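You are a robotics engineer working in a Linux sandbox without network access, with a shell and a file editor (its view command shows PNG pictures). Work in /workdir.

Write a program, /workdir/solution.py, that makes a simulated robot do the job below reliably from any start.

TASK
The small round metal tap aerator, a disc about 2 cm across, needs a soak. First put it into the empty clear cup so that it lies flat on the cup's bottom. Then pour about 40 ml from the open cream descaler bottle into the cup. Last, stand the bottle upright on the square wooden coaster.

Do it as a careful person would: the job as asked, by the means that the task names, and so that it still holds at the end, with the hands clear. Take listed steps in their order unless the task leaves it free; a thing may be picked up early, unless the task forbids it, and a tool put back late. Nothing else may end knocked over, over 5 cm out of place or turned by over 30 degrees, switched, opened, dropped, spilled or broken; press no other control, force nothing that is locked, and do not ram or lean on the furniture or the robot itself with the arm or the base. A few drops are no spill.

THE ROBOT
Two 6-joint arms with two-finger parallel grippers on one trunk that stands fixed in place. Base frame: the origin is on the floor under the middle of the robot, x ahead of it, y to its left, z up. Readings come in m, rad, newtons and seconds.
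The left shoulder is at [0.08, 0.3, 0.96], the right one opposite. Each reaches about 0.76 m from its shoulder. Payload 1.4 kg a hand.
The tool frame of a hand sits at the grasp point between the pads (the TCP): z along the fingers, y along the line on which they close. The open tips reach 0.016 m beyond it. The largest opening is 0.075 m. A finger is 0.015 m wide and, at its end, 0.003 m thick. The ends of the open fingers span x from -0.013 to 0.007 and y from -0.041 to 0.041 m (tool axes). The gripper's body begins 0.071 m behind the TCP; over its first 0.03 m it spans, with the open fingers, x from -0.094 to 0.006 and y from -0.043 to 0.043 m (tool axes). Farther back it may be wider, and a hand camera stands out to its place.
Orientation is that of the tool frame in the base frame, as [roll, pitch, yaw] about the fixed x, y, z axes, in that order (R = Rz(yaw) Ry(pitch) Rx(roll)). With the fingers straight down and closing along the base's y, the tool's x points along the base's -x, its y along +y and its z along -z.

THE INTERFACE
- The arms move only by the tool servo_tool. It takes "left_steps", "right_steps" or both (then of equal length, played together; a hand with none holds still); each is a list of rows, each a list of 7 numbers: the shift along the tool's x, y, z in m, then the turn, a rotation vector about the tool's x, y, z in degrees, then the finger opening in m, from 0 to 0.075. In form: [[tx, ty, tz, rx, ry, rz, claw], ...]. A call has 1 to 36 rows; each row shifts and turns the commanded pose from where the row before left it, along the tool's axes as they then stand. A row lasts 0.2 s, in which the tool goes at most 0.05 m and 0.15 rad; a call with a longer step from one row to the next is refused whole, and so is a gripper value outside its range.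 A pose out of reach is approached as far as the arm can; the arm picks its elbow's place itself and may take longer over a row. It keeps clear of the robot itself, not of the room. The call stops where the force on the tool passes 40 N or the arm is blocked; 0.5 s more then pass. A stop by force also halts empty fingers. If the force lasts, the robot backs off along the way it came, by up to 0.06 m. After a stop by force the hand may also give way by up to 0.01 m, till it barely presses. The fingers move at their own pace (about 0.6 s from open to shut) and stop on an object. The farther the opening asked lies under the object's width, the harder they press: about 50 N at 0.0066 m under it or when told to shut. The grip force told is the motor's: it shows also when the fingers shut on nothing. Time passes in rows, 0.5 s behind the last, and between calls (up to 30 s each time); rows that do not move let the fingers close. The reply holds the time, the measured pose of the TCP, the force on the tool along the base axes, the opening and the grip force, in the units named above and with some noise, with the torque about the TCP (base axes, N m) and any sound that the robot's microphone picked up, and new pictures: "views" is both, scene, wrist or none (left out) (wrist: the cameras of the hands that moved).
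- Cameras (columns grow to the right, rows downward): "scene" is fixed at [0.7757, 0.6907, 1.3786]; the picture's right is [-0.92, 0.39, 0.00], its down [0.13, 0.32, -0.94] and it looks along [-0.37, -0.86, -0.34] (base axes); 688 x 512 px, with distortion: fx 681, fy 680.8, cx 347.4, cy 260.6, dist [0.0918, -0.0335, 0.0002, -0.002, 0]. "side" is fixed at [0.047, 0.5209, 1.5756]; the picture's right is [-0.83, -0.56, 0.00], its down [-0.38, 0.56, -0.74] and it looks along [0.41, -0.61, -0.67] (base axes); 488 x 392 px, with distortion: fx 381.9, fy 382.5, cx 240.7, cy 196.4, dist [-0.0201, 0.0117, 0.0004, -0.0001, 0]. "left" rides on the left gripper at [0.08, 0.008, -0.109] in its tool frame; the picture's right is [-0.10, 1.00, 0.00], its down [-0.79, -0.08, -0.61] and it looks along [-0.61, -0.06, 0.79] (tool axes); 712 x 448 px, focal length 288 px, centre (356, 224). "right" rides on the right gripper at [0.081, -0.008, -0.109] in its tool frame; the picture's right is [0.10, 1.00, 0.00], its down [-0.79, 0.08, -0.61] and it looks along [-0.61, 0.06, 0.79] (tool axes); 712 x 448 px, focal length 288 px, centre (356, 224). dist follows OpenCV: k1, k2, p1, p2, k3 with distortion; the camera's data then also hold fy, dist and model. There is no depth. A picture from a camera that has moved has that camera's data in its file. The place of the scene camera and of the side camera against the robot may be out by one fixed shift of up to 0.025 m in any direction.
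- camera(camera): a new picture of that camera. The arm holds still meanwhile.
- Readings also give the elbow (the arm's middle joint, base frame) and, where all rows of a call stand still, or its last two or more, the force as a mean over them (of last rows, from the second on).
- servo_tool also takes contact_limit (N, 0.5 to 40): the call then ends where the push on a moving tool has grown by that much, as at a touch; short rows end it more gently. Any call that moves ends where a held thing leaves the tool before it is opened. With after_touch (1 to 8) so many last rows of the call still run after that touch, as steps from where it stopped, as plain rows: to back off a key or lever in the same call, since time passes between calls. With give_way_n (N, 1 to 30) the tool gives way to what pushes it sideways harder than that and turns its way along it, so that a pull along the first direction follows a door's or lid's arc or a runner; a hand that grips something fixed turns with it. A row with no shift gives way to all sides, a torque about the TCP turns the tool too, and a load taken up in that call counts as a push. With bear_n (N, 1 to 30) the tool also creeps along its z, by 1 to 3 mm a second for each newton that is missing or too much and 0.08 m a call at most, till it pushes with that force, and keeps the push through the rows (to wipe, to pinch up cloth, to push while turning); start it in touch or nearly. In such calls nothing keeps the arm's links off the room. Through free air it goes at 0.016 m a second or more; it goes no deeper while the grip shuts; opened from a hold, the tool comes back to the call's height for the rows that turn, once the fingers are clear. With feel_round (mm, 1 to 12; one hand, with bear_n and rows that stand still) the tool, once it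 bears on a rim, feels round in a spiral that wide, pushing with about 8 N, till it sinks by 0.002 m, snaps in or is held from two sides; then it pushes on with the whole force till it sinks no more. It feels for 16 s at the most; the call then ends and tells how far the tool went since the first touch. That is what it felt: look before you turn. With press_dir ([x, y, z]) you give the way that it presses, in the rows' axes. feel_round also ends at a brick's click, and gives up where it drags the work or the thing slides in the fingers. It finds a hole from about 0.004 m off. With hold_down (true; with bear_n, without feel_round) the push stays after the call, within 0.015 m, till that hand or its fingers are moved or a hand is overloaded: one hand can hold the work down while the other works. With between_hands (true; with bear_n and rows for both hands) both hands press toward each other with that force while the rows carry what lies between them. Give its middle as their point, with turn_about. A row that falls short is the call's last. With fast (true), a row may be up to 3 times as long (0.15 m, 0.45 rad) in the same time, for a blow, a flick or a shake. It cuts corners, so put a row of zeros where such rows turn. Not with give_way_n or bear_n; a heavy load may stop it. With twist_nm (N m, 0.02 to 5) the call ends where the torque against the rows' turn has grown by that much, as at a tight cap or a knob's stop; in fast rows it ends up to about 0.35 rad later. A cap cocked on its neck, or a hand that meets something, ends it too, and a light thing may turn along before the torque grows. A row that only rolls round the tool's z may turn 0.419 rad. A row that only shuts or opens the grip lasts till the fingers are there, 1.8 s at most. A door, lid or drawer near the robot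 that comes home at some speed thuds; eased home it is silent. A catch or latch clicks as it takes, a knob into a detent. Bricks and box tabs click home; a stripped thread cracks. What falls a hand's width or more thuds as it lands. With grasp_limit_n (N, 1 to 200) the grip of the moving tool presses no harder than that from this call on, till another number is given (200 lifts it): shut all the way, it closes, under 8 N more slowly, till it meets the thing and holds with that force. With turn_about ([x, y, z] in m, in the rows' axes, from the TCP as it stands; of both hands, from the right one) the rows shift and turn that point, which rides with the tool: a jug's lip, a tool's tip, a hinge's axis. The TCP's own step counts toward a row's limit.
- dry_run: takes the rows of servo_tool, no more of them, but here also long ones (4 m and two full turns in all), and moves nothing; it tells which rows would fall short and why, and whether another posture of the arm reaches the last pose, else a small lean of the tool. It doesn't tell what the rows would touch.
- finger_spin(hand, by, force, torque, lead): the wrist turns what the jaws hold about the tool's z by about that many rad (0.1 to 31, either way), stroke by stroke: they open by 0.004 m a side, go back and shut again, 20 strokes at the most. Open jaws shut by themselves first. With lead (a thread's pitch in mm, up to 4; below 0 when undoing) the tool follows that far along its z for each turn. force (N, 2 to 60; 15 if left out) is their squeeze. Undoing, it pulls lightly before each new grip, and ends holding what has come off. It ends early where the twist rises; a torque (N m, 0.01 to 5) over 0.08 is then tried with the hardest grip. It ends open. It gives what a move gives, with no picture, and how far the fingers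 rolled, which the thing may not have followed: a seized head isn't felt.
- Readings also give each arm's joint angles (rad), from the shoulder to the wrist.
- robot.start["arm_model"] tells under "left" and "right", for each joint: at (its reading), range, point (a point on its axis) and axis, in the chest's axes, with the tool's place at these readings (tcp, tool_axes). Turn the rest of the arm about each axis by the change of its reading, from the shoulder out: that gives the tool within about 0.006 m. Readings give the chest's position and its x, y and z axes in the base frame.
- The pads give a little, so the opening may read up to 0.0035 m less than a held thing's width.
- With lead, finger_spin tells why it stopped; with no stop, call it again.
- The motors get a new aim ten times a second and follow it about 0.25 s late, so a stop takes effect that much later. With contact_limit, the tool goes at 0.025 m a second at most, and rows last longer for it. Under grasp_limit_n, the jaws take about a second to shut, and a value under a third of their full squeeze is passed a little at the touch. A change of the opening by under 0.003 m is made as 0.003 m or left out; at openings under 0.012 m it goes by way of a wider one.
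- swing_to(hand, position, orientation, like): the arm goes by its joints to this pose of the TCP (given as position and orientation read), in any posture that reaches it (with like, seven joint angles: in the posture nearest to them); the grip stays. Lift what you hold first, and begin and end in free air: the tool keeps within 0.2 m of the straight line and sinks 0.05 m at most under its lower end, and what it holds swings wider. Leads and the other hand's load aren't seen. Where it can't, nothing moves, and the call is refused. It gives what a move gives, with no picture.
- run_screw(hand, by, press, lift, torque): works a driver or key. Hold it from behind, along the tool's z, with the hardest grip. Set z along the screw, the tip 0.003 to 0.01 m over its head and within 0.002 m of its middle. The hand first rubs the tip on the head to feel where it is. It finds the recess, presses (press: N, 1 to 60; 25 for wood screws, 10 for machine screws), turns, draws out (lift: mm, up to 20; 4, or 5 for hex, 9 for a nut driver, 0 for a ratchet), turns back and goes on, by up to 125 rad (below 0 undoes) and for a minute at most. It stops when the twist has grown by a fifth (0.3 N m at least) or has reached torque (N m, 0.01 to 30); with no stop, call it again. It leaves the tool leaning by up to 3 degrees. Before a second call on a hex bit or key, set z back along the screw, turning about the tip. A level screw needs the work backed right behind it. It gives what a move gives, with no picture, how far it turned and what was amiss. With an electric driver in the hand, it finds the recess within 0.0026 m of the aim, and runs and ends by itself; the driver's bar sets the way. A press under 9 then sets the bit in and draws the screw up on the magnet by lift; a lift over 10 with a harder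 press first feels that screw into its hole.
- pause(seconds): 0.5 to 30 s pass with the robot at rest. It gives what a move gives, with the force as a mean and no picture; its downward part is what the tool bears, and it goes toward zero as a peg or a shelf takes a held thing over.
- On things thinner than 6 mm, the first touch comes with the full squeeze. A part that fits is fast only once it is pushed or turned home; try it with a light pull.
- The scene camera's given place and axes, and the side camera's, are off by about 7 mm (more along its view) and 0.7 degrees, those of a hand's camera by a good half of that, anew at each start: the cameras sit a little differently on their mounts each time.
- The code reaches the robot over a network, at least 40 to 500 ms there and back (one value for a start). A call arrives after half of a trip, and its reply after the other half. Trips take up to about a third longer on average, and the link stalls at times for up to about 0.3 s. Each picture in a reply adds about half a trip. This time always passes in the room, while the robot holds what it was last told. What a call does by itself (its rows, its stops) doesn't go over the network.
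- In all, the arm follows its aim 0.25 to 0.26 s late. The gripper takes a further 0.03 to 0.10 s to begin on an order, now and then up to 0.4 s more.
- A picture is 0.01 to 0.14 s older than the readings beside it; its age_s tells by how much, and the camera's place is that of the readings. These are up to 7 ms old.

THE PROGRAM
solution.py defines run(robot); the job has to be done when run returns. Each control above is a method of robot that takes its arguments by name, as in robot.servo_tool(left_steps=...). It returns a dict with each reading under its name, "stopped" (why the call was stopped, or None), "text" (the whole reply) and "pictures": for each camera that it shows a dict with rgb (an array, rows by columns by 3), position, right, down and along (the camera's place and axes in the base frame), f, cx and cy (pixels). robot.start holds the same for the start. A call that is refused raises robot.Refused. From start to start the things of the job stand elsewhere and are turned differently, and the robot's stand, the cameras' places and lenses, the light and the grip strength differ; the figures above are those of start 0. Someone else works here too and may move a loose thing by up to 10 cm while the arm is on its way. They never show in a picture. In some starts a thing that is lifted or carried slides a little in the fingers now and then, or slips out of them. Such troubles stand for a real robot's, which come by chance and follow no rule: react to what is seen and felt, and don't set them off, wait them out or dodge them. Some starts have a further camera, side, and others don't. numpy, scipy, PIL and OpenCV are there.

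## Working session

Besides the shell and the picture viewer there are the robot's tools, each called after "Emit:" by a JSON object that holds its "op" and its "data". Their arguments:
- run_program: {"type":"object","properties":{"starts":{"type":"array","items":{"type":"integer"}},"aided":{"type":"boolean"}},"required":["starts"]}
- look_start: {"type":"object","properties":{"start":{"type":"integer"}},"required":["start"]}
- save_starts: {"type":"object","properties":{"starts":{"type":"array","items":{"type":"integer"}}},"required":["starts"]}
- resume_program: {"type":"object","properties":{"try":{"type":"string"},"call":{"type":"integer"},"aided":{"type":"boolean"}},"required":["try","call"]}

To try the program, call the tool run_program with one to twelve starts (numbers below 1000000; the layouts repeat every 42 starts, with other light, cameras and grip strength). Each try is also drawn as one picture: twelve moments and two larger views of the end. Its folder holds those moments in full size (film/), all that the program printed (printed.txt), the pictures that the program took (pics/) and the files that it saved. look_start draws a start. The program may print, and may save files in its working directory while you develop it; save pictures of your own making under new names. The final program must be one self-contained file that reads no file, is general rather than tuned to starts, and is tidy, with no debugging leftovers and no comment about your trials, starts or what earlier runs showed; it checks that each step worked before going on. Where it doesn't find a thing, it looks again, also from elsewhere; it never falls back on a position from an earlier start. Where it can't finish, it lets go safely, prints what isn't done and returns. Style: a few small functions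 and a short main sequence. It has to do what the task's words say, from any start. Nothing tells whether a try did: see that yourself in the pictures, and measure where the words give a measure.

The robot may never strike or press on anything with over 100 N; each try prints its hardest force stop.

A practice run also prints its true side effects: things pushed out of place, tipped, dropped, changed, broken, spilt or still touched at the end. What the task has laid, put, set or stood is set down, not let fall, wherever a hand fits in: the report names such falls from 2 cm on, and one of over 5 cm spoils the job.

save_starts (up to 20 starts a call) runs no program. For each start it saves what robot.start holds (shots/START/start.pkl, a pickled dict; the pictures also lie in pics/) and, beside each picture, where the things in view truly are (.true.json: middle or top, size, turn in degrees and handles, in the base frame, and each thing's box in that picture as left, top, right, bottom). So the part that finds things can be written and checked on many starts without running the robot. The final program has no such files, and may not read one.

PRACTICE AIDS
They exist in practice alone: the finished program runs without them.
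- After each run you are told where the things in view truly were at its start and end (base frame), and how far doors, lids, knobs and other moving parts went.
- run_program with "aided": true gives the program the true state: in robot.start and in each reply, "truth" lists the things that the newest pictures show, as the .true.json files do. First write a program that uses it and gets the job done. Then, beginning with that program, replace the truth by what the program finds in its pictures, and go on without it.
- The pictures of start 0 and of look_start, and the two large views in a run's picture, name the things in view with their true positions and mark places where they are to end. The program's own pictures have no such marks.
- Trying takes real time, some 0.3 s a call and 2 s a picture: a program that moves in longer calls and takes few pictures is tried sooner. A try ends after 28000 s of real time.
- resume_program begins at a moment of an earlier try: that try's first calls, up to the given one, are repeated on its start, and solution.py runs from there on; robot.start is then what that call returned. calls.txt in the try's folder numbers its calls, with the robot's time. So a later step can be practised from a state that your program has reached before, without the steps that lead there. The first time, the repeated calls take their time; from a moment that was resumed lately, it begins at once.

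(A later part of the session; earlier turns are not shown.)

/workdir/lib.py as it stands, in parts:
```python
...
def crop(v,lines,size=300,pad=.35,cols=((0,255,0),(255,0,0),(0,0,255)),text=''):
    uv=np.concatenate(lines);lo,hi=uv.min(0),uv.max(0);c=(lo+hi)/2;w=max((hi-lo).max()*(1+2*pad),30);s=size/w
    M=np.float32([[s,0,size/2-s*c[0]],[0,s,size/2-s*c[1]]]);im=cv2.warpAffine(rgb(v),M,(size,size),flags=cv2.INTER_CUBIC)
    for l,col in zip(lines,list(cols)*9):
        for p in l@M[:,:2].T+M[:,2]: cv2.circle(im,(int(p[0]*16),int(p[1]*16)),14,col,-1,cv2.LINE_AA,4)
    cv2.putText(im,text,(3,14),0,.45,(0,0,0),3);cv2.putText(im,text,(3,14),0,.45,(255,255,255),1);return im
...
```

View /tmp/ends065.png

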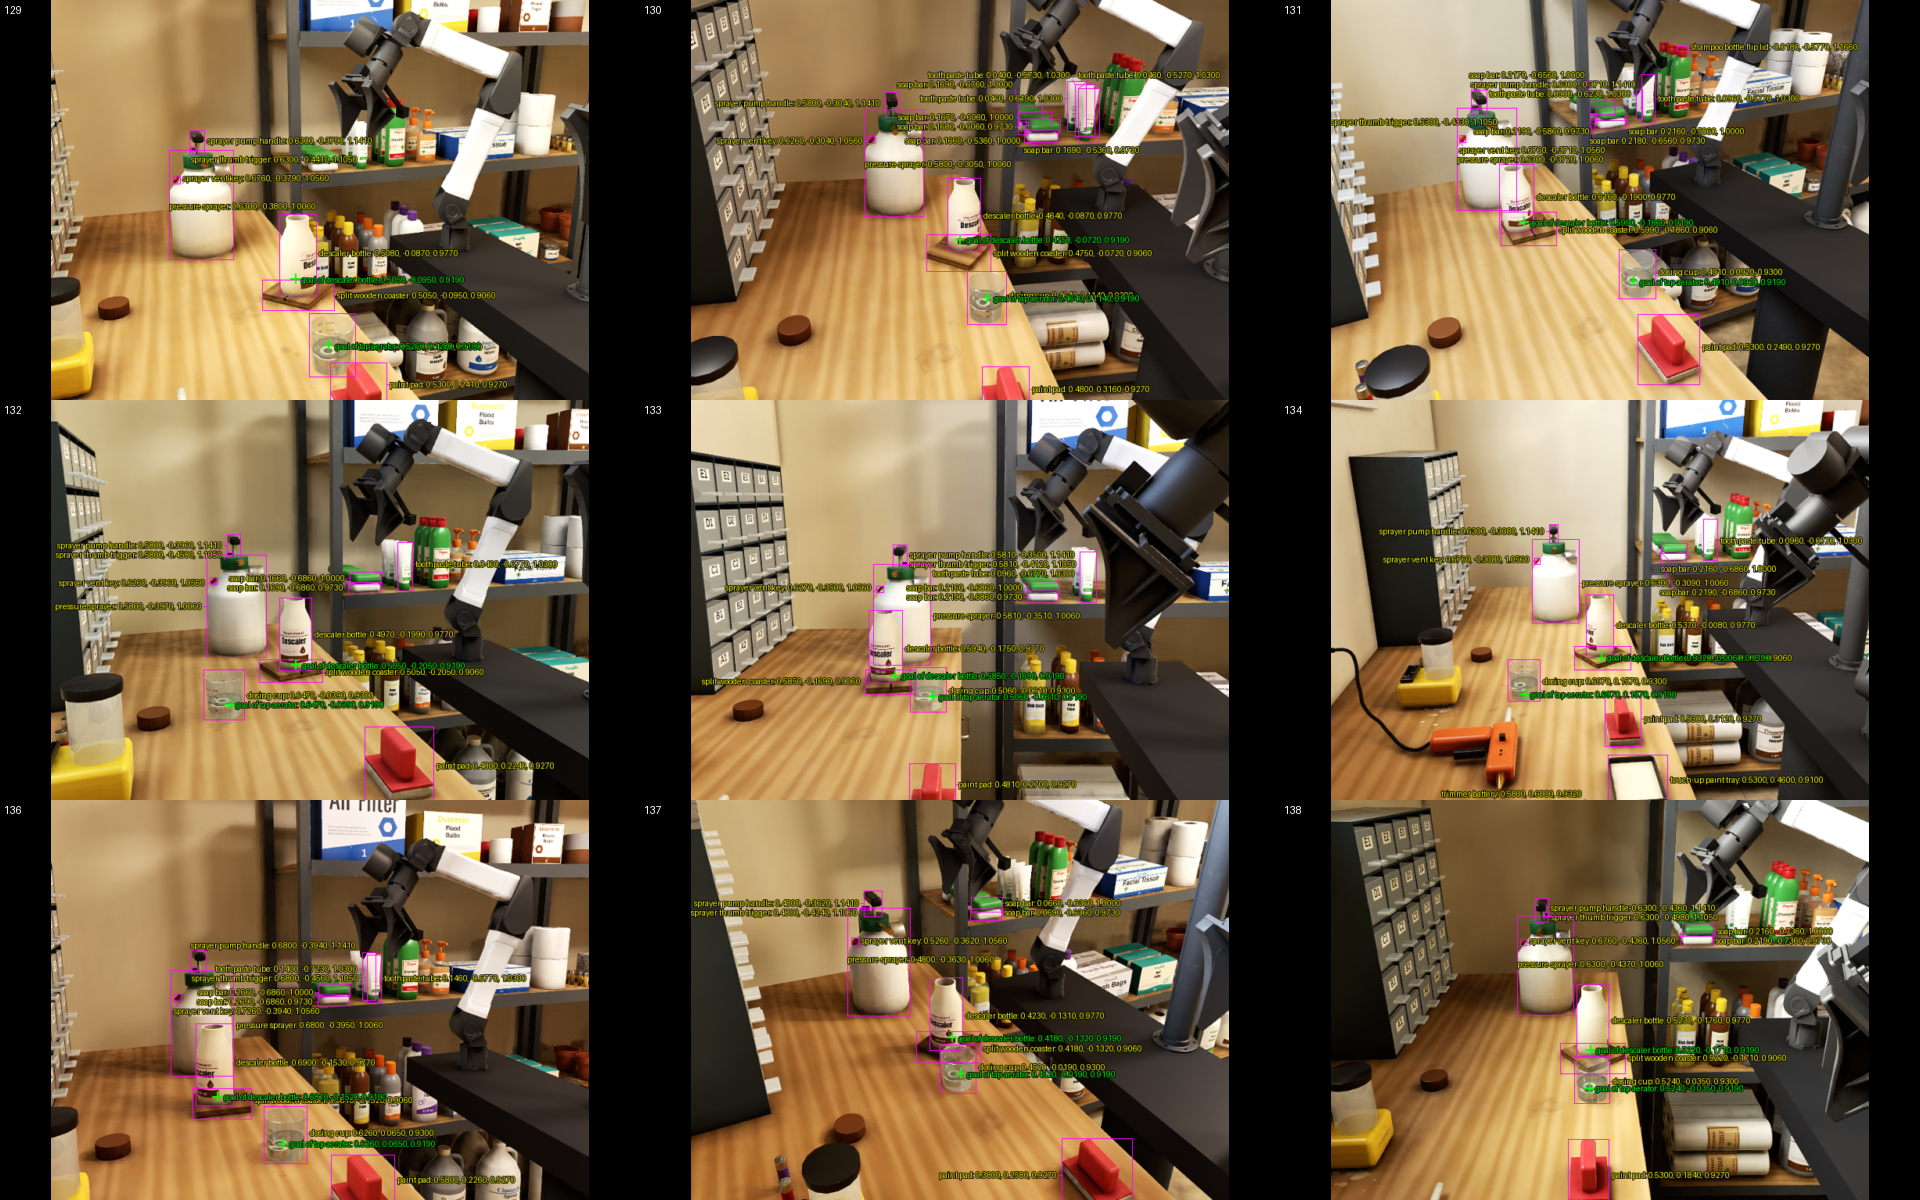

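```bash
cd /workdir; ls runs/065_start129/film | tr '\n' ' '; python3 -c "
from PIL import Image, ImageDraw
import glob
ns=['150','164','170','174','190','196','200','214','220','227','239','246']
W=Image.new('RGB',(534*3,336*4))
for i,n in enumerate(ns):
    im=Image.open(f'runs/065_start135/pics/{n}_left.png').convert('RGB').resize((534,336))
    ImageDraw.Draw(im).text((4,4),n,fill=(255,0,0))
    W.paste(im,(534*(i%3),336*(i//3)))
W.save('/tmp/f135.png')
pos={129:(332,345),130:(347,297),131:(357,273),132:(224,295),133:(288,290),134:(244,280),136:(286,335),137:(318,268),138:(311,280)}
W=Image.new('RGB',(400*3,400*3))
for i,(s,(u,v)) in enumerate(pos.items()):
    fs=sorted(f for f in glob.glob(f'runs/065_start{s}/film/*.png'))
    fs=[f for f in fs if Image.open(f).size==(688,512)]
    im=Image.open(fs[-1]).convert('RGB')
    x=(u-51)*512/400; y=v*512/400
    c=im.crop((int(x-50),int(y-50),int(x+50),int(y+50))).resize((400,400),Image.LANCZOS)
    ImageDraw.Draw(c).text((4,4),f'{s} '+fs[-1].split('/')[-1],fill=(255,255,255))
    W.paste(c,(400*(i%3),400*(i//3)))
W.save('/tmp/cups065.png')
"
```

```text
00_0s.png 01_19s.png 02_62s.png 03_86s.png 04_126s.png 05_156s.png 06_203s.png 07_250s.png 08_298s.png 09_360s.png 10_447s.png 11_531s.png Traceback (most recent call last):
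  File "<string>", line 16, in <module>
    im=Image.open(fs[-1]).convert('RGB')
                  ~~^^^^
IndexError: list index out of range
```

View /tmp/f135.png

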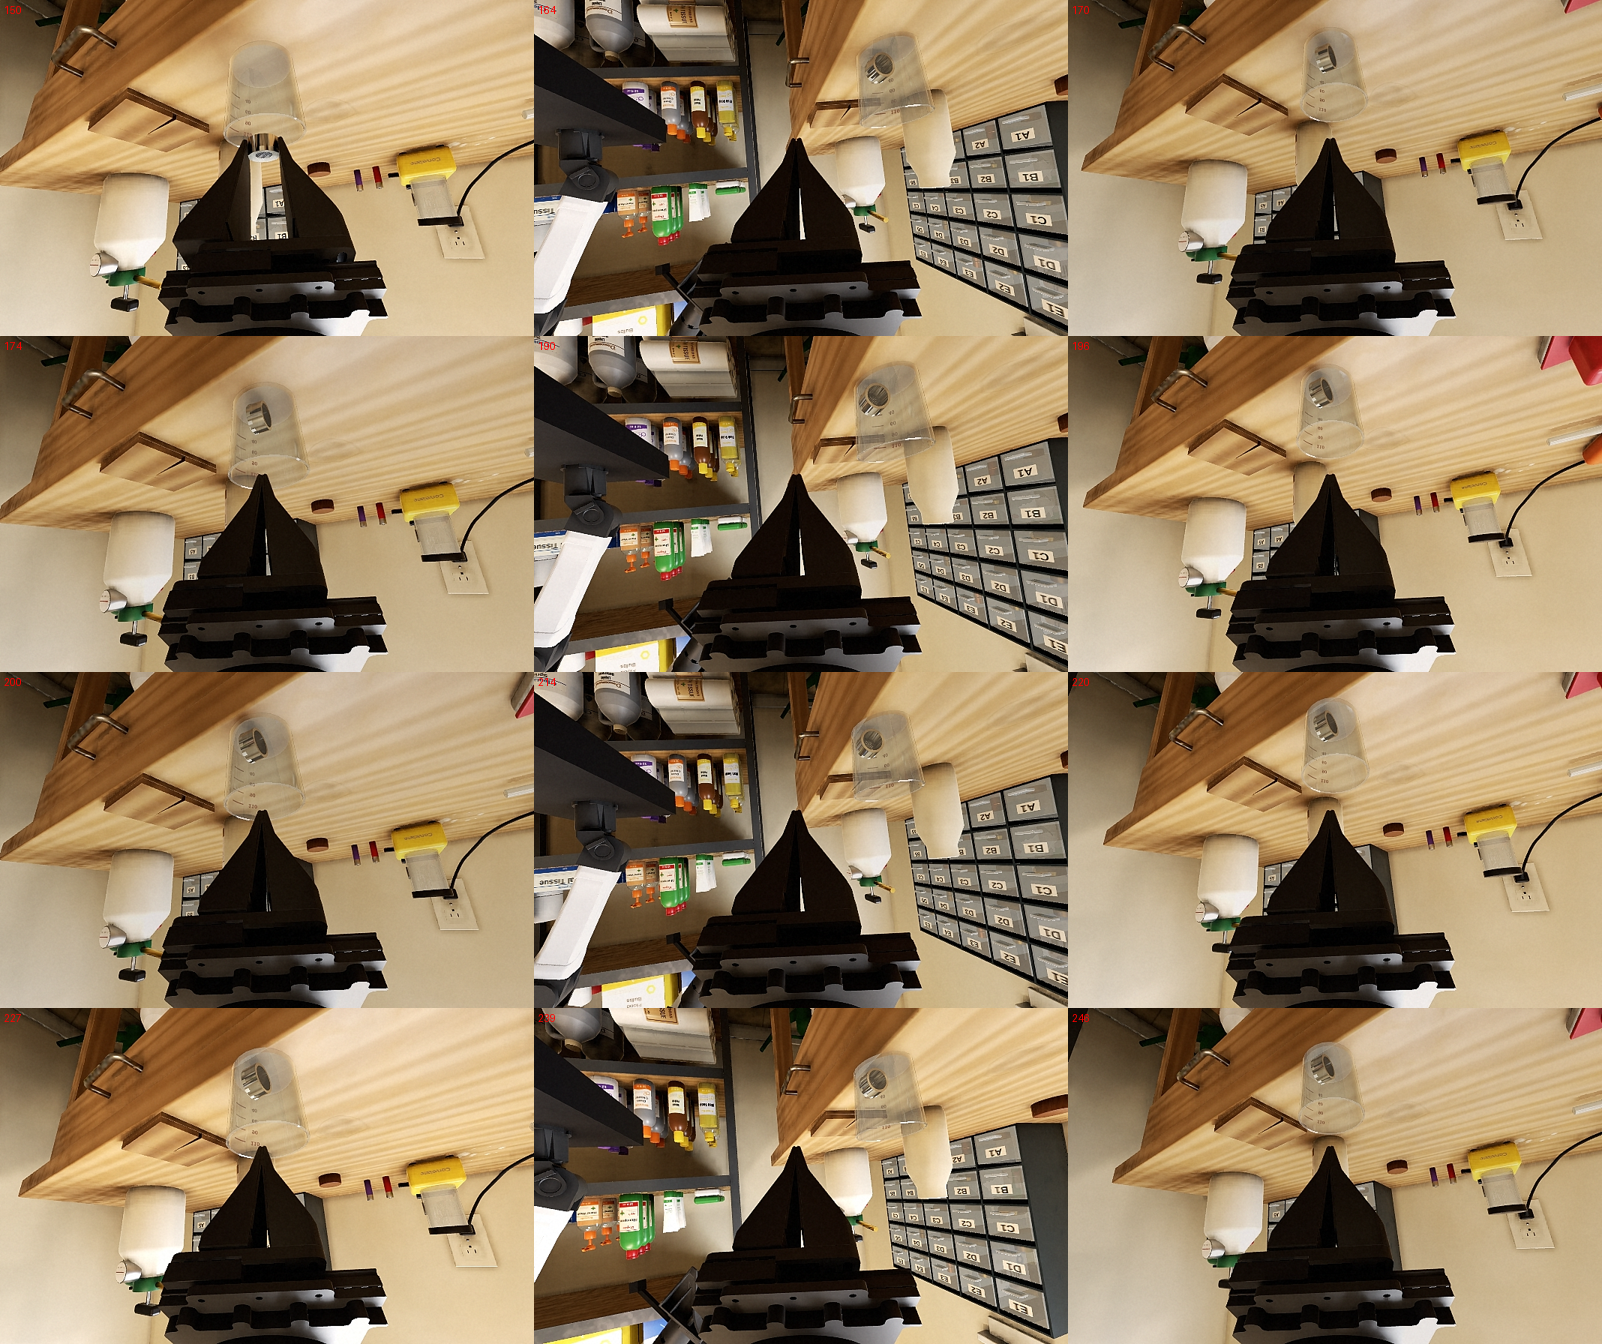

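View /tmp/cups065.png

```text
The path /tmp/cups065.png does not exist. Please provide a valid path.
```

```bash
cd /workdir; python3 -c "
from PIL import Image, ImageDraw
import glob
ns=['250','251','264','265','273','275']
W=Image.new('RGB',(534*3,336*2))
for i,n in enumerate(ns):
    im=Image.open(f'runs/065_start135/pics/{n}_left.png').convert('RGB').resize((534,336))
    ImageDraw.Draw(im).text((4,4),n,fill=(255,0,0))
    W.paste(im,(534*(i%3),336*(i//3)))
W.save('/tmp/f135b.png')
pos={129:(332,345),130:(347,297),131:(357,273),132:(224,295),133:(288,290),134:(244,280),136:(286,335),137:(318,268),138:(311,280)}
W=Image.new('RGB',(400*3,400*3))
for i,(s,(u,v)) in enumerate(pos.items()):
    fs=sorted(f for f in glob.glob(f'runs/065_start{s}/film/*.png'))
    im=Image.open(fs[-1]).convert('RGB'); w,h=im.size
    k=h/400; x=w/2+(u-320)*k; y=v*k; r=40*k
    c=im.crop((int(x-r),int(y-r),int(x+r),int(y+r))).resize((400,400),Image.LANCZOS)
    ImageDraw.Draw(c).text((4,4),f'{s} {w}x{h} '+fs[-1].split('/')[-1],fill=(255,255,255))
    W.paste(c,(400*(i%3),400*(i//3)))
W.save('/tmp/cups065.png')
"
```

```text
(no output)
```

View /tmp/f135b.png

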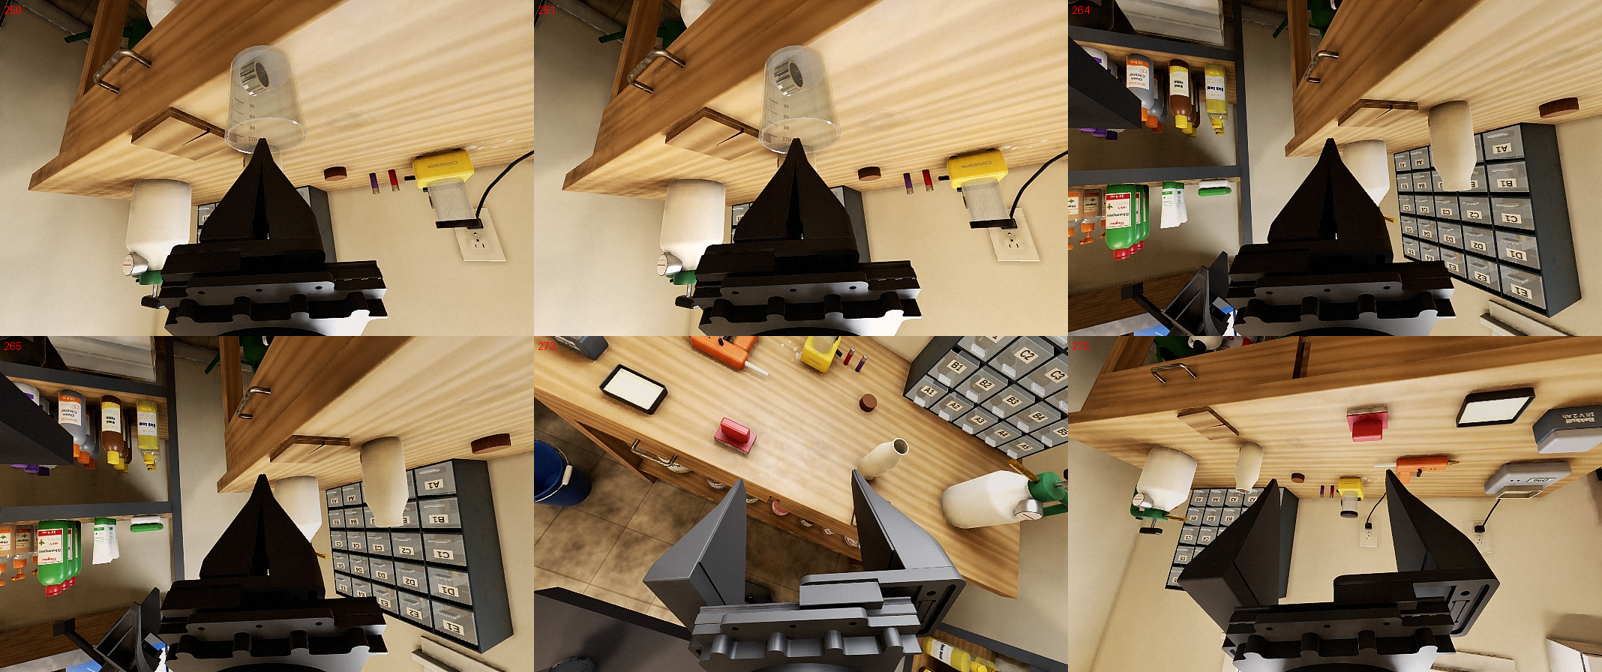

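View /tmp/cups065.png

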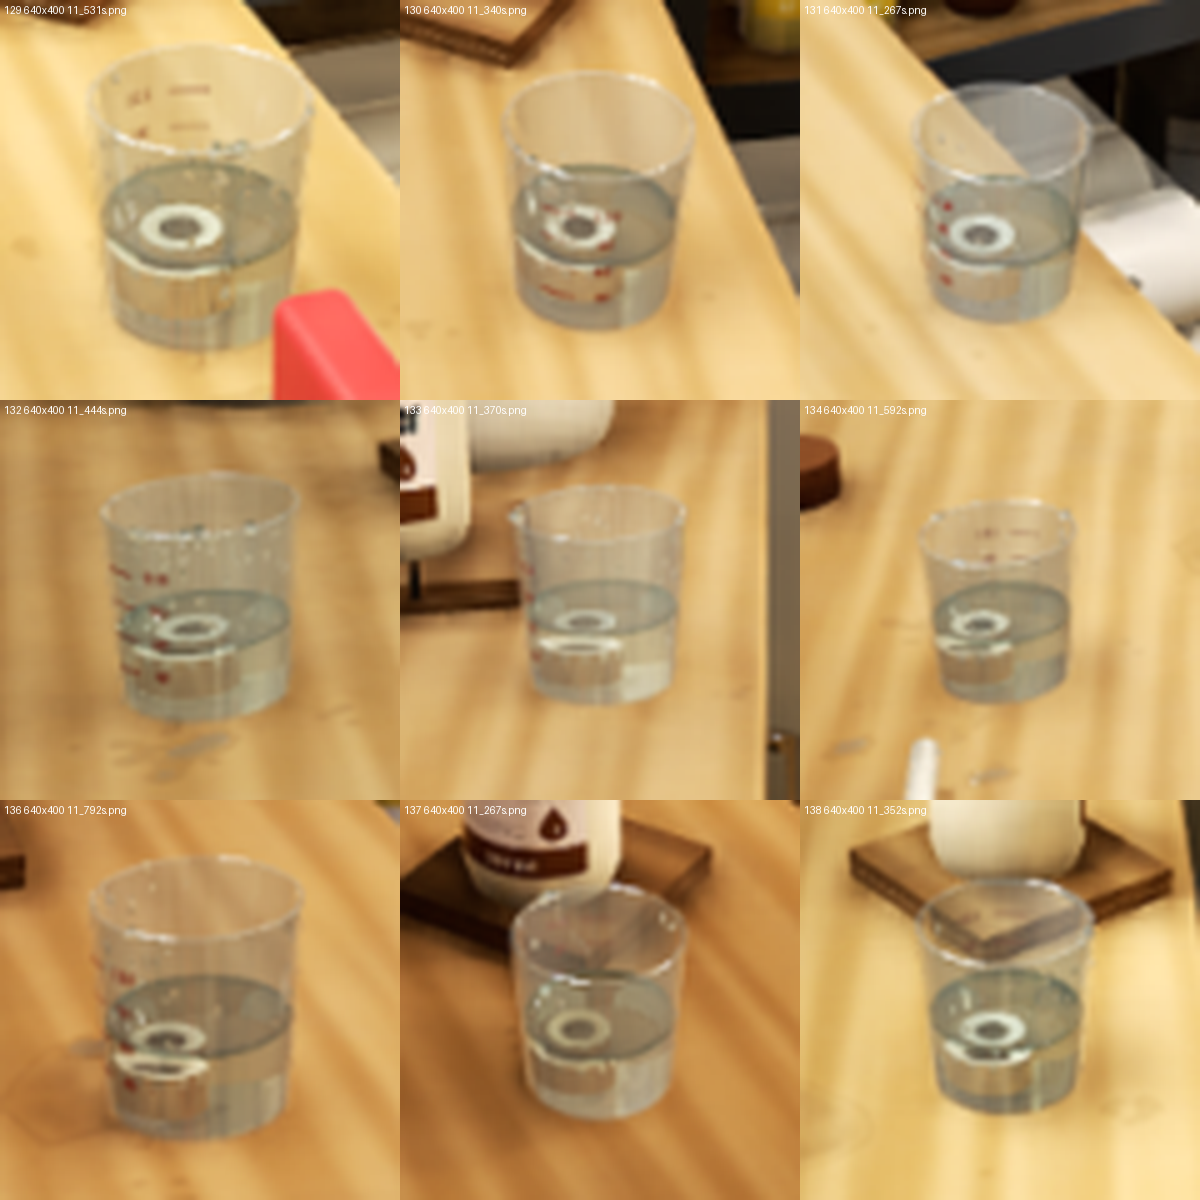

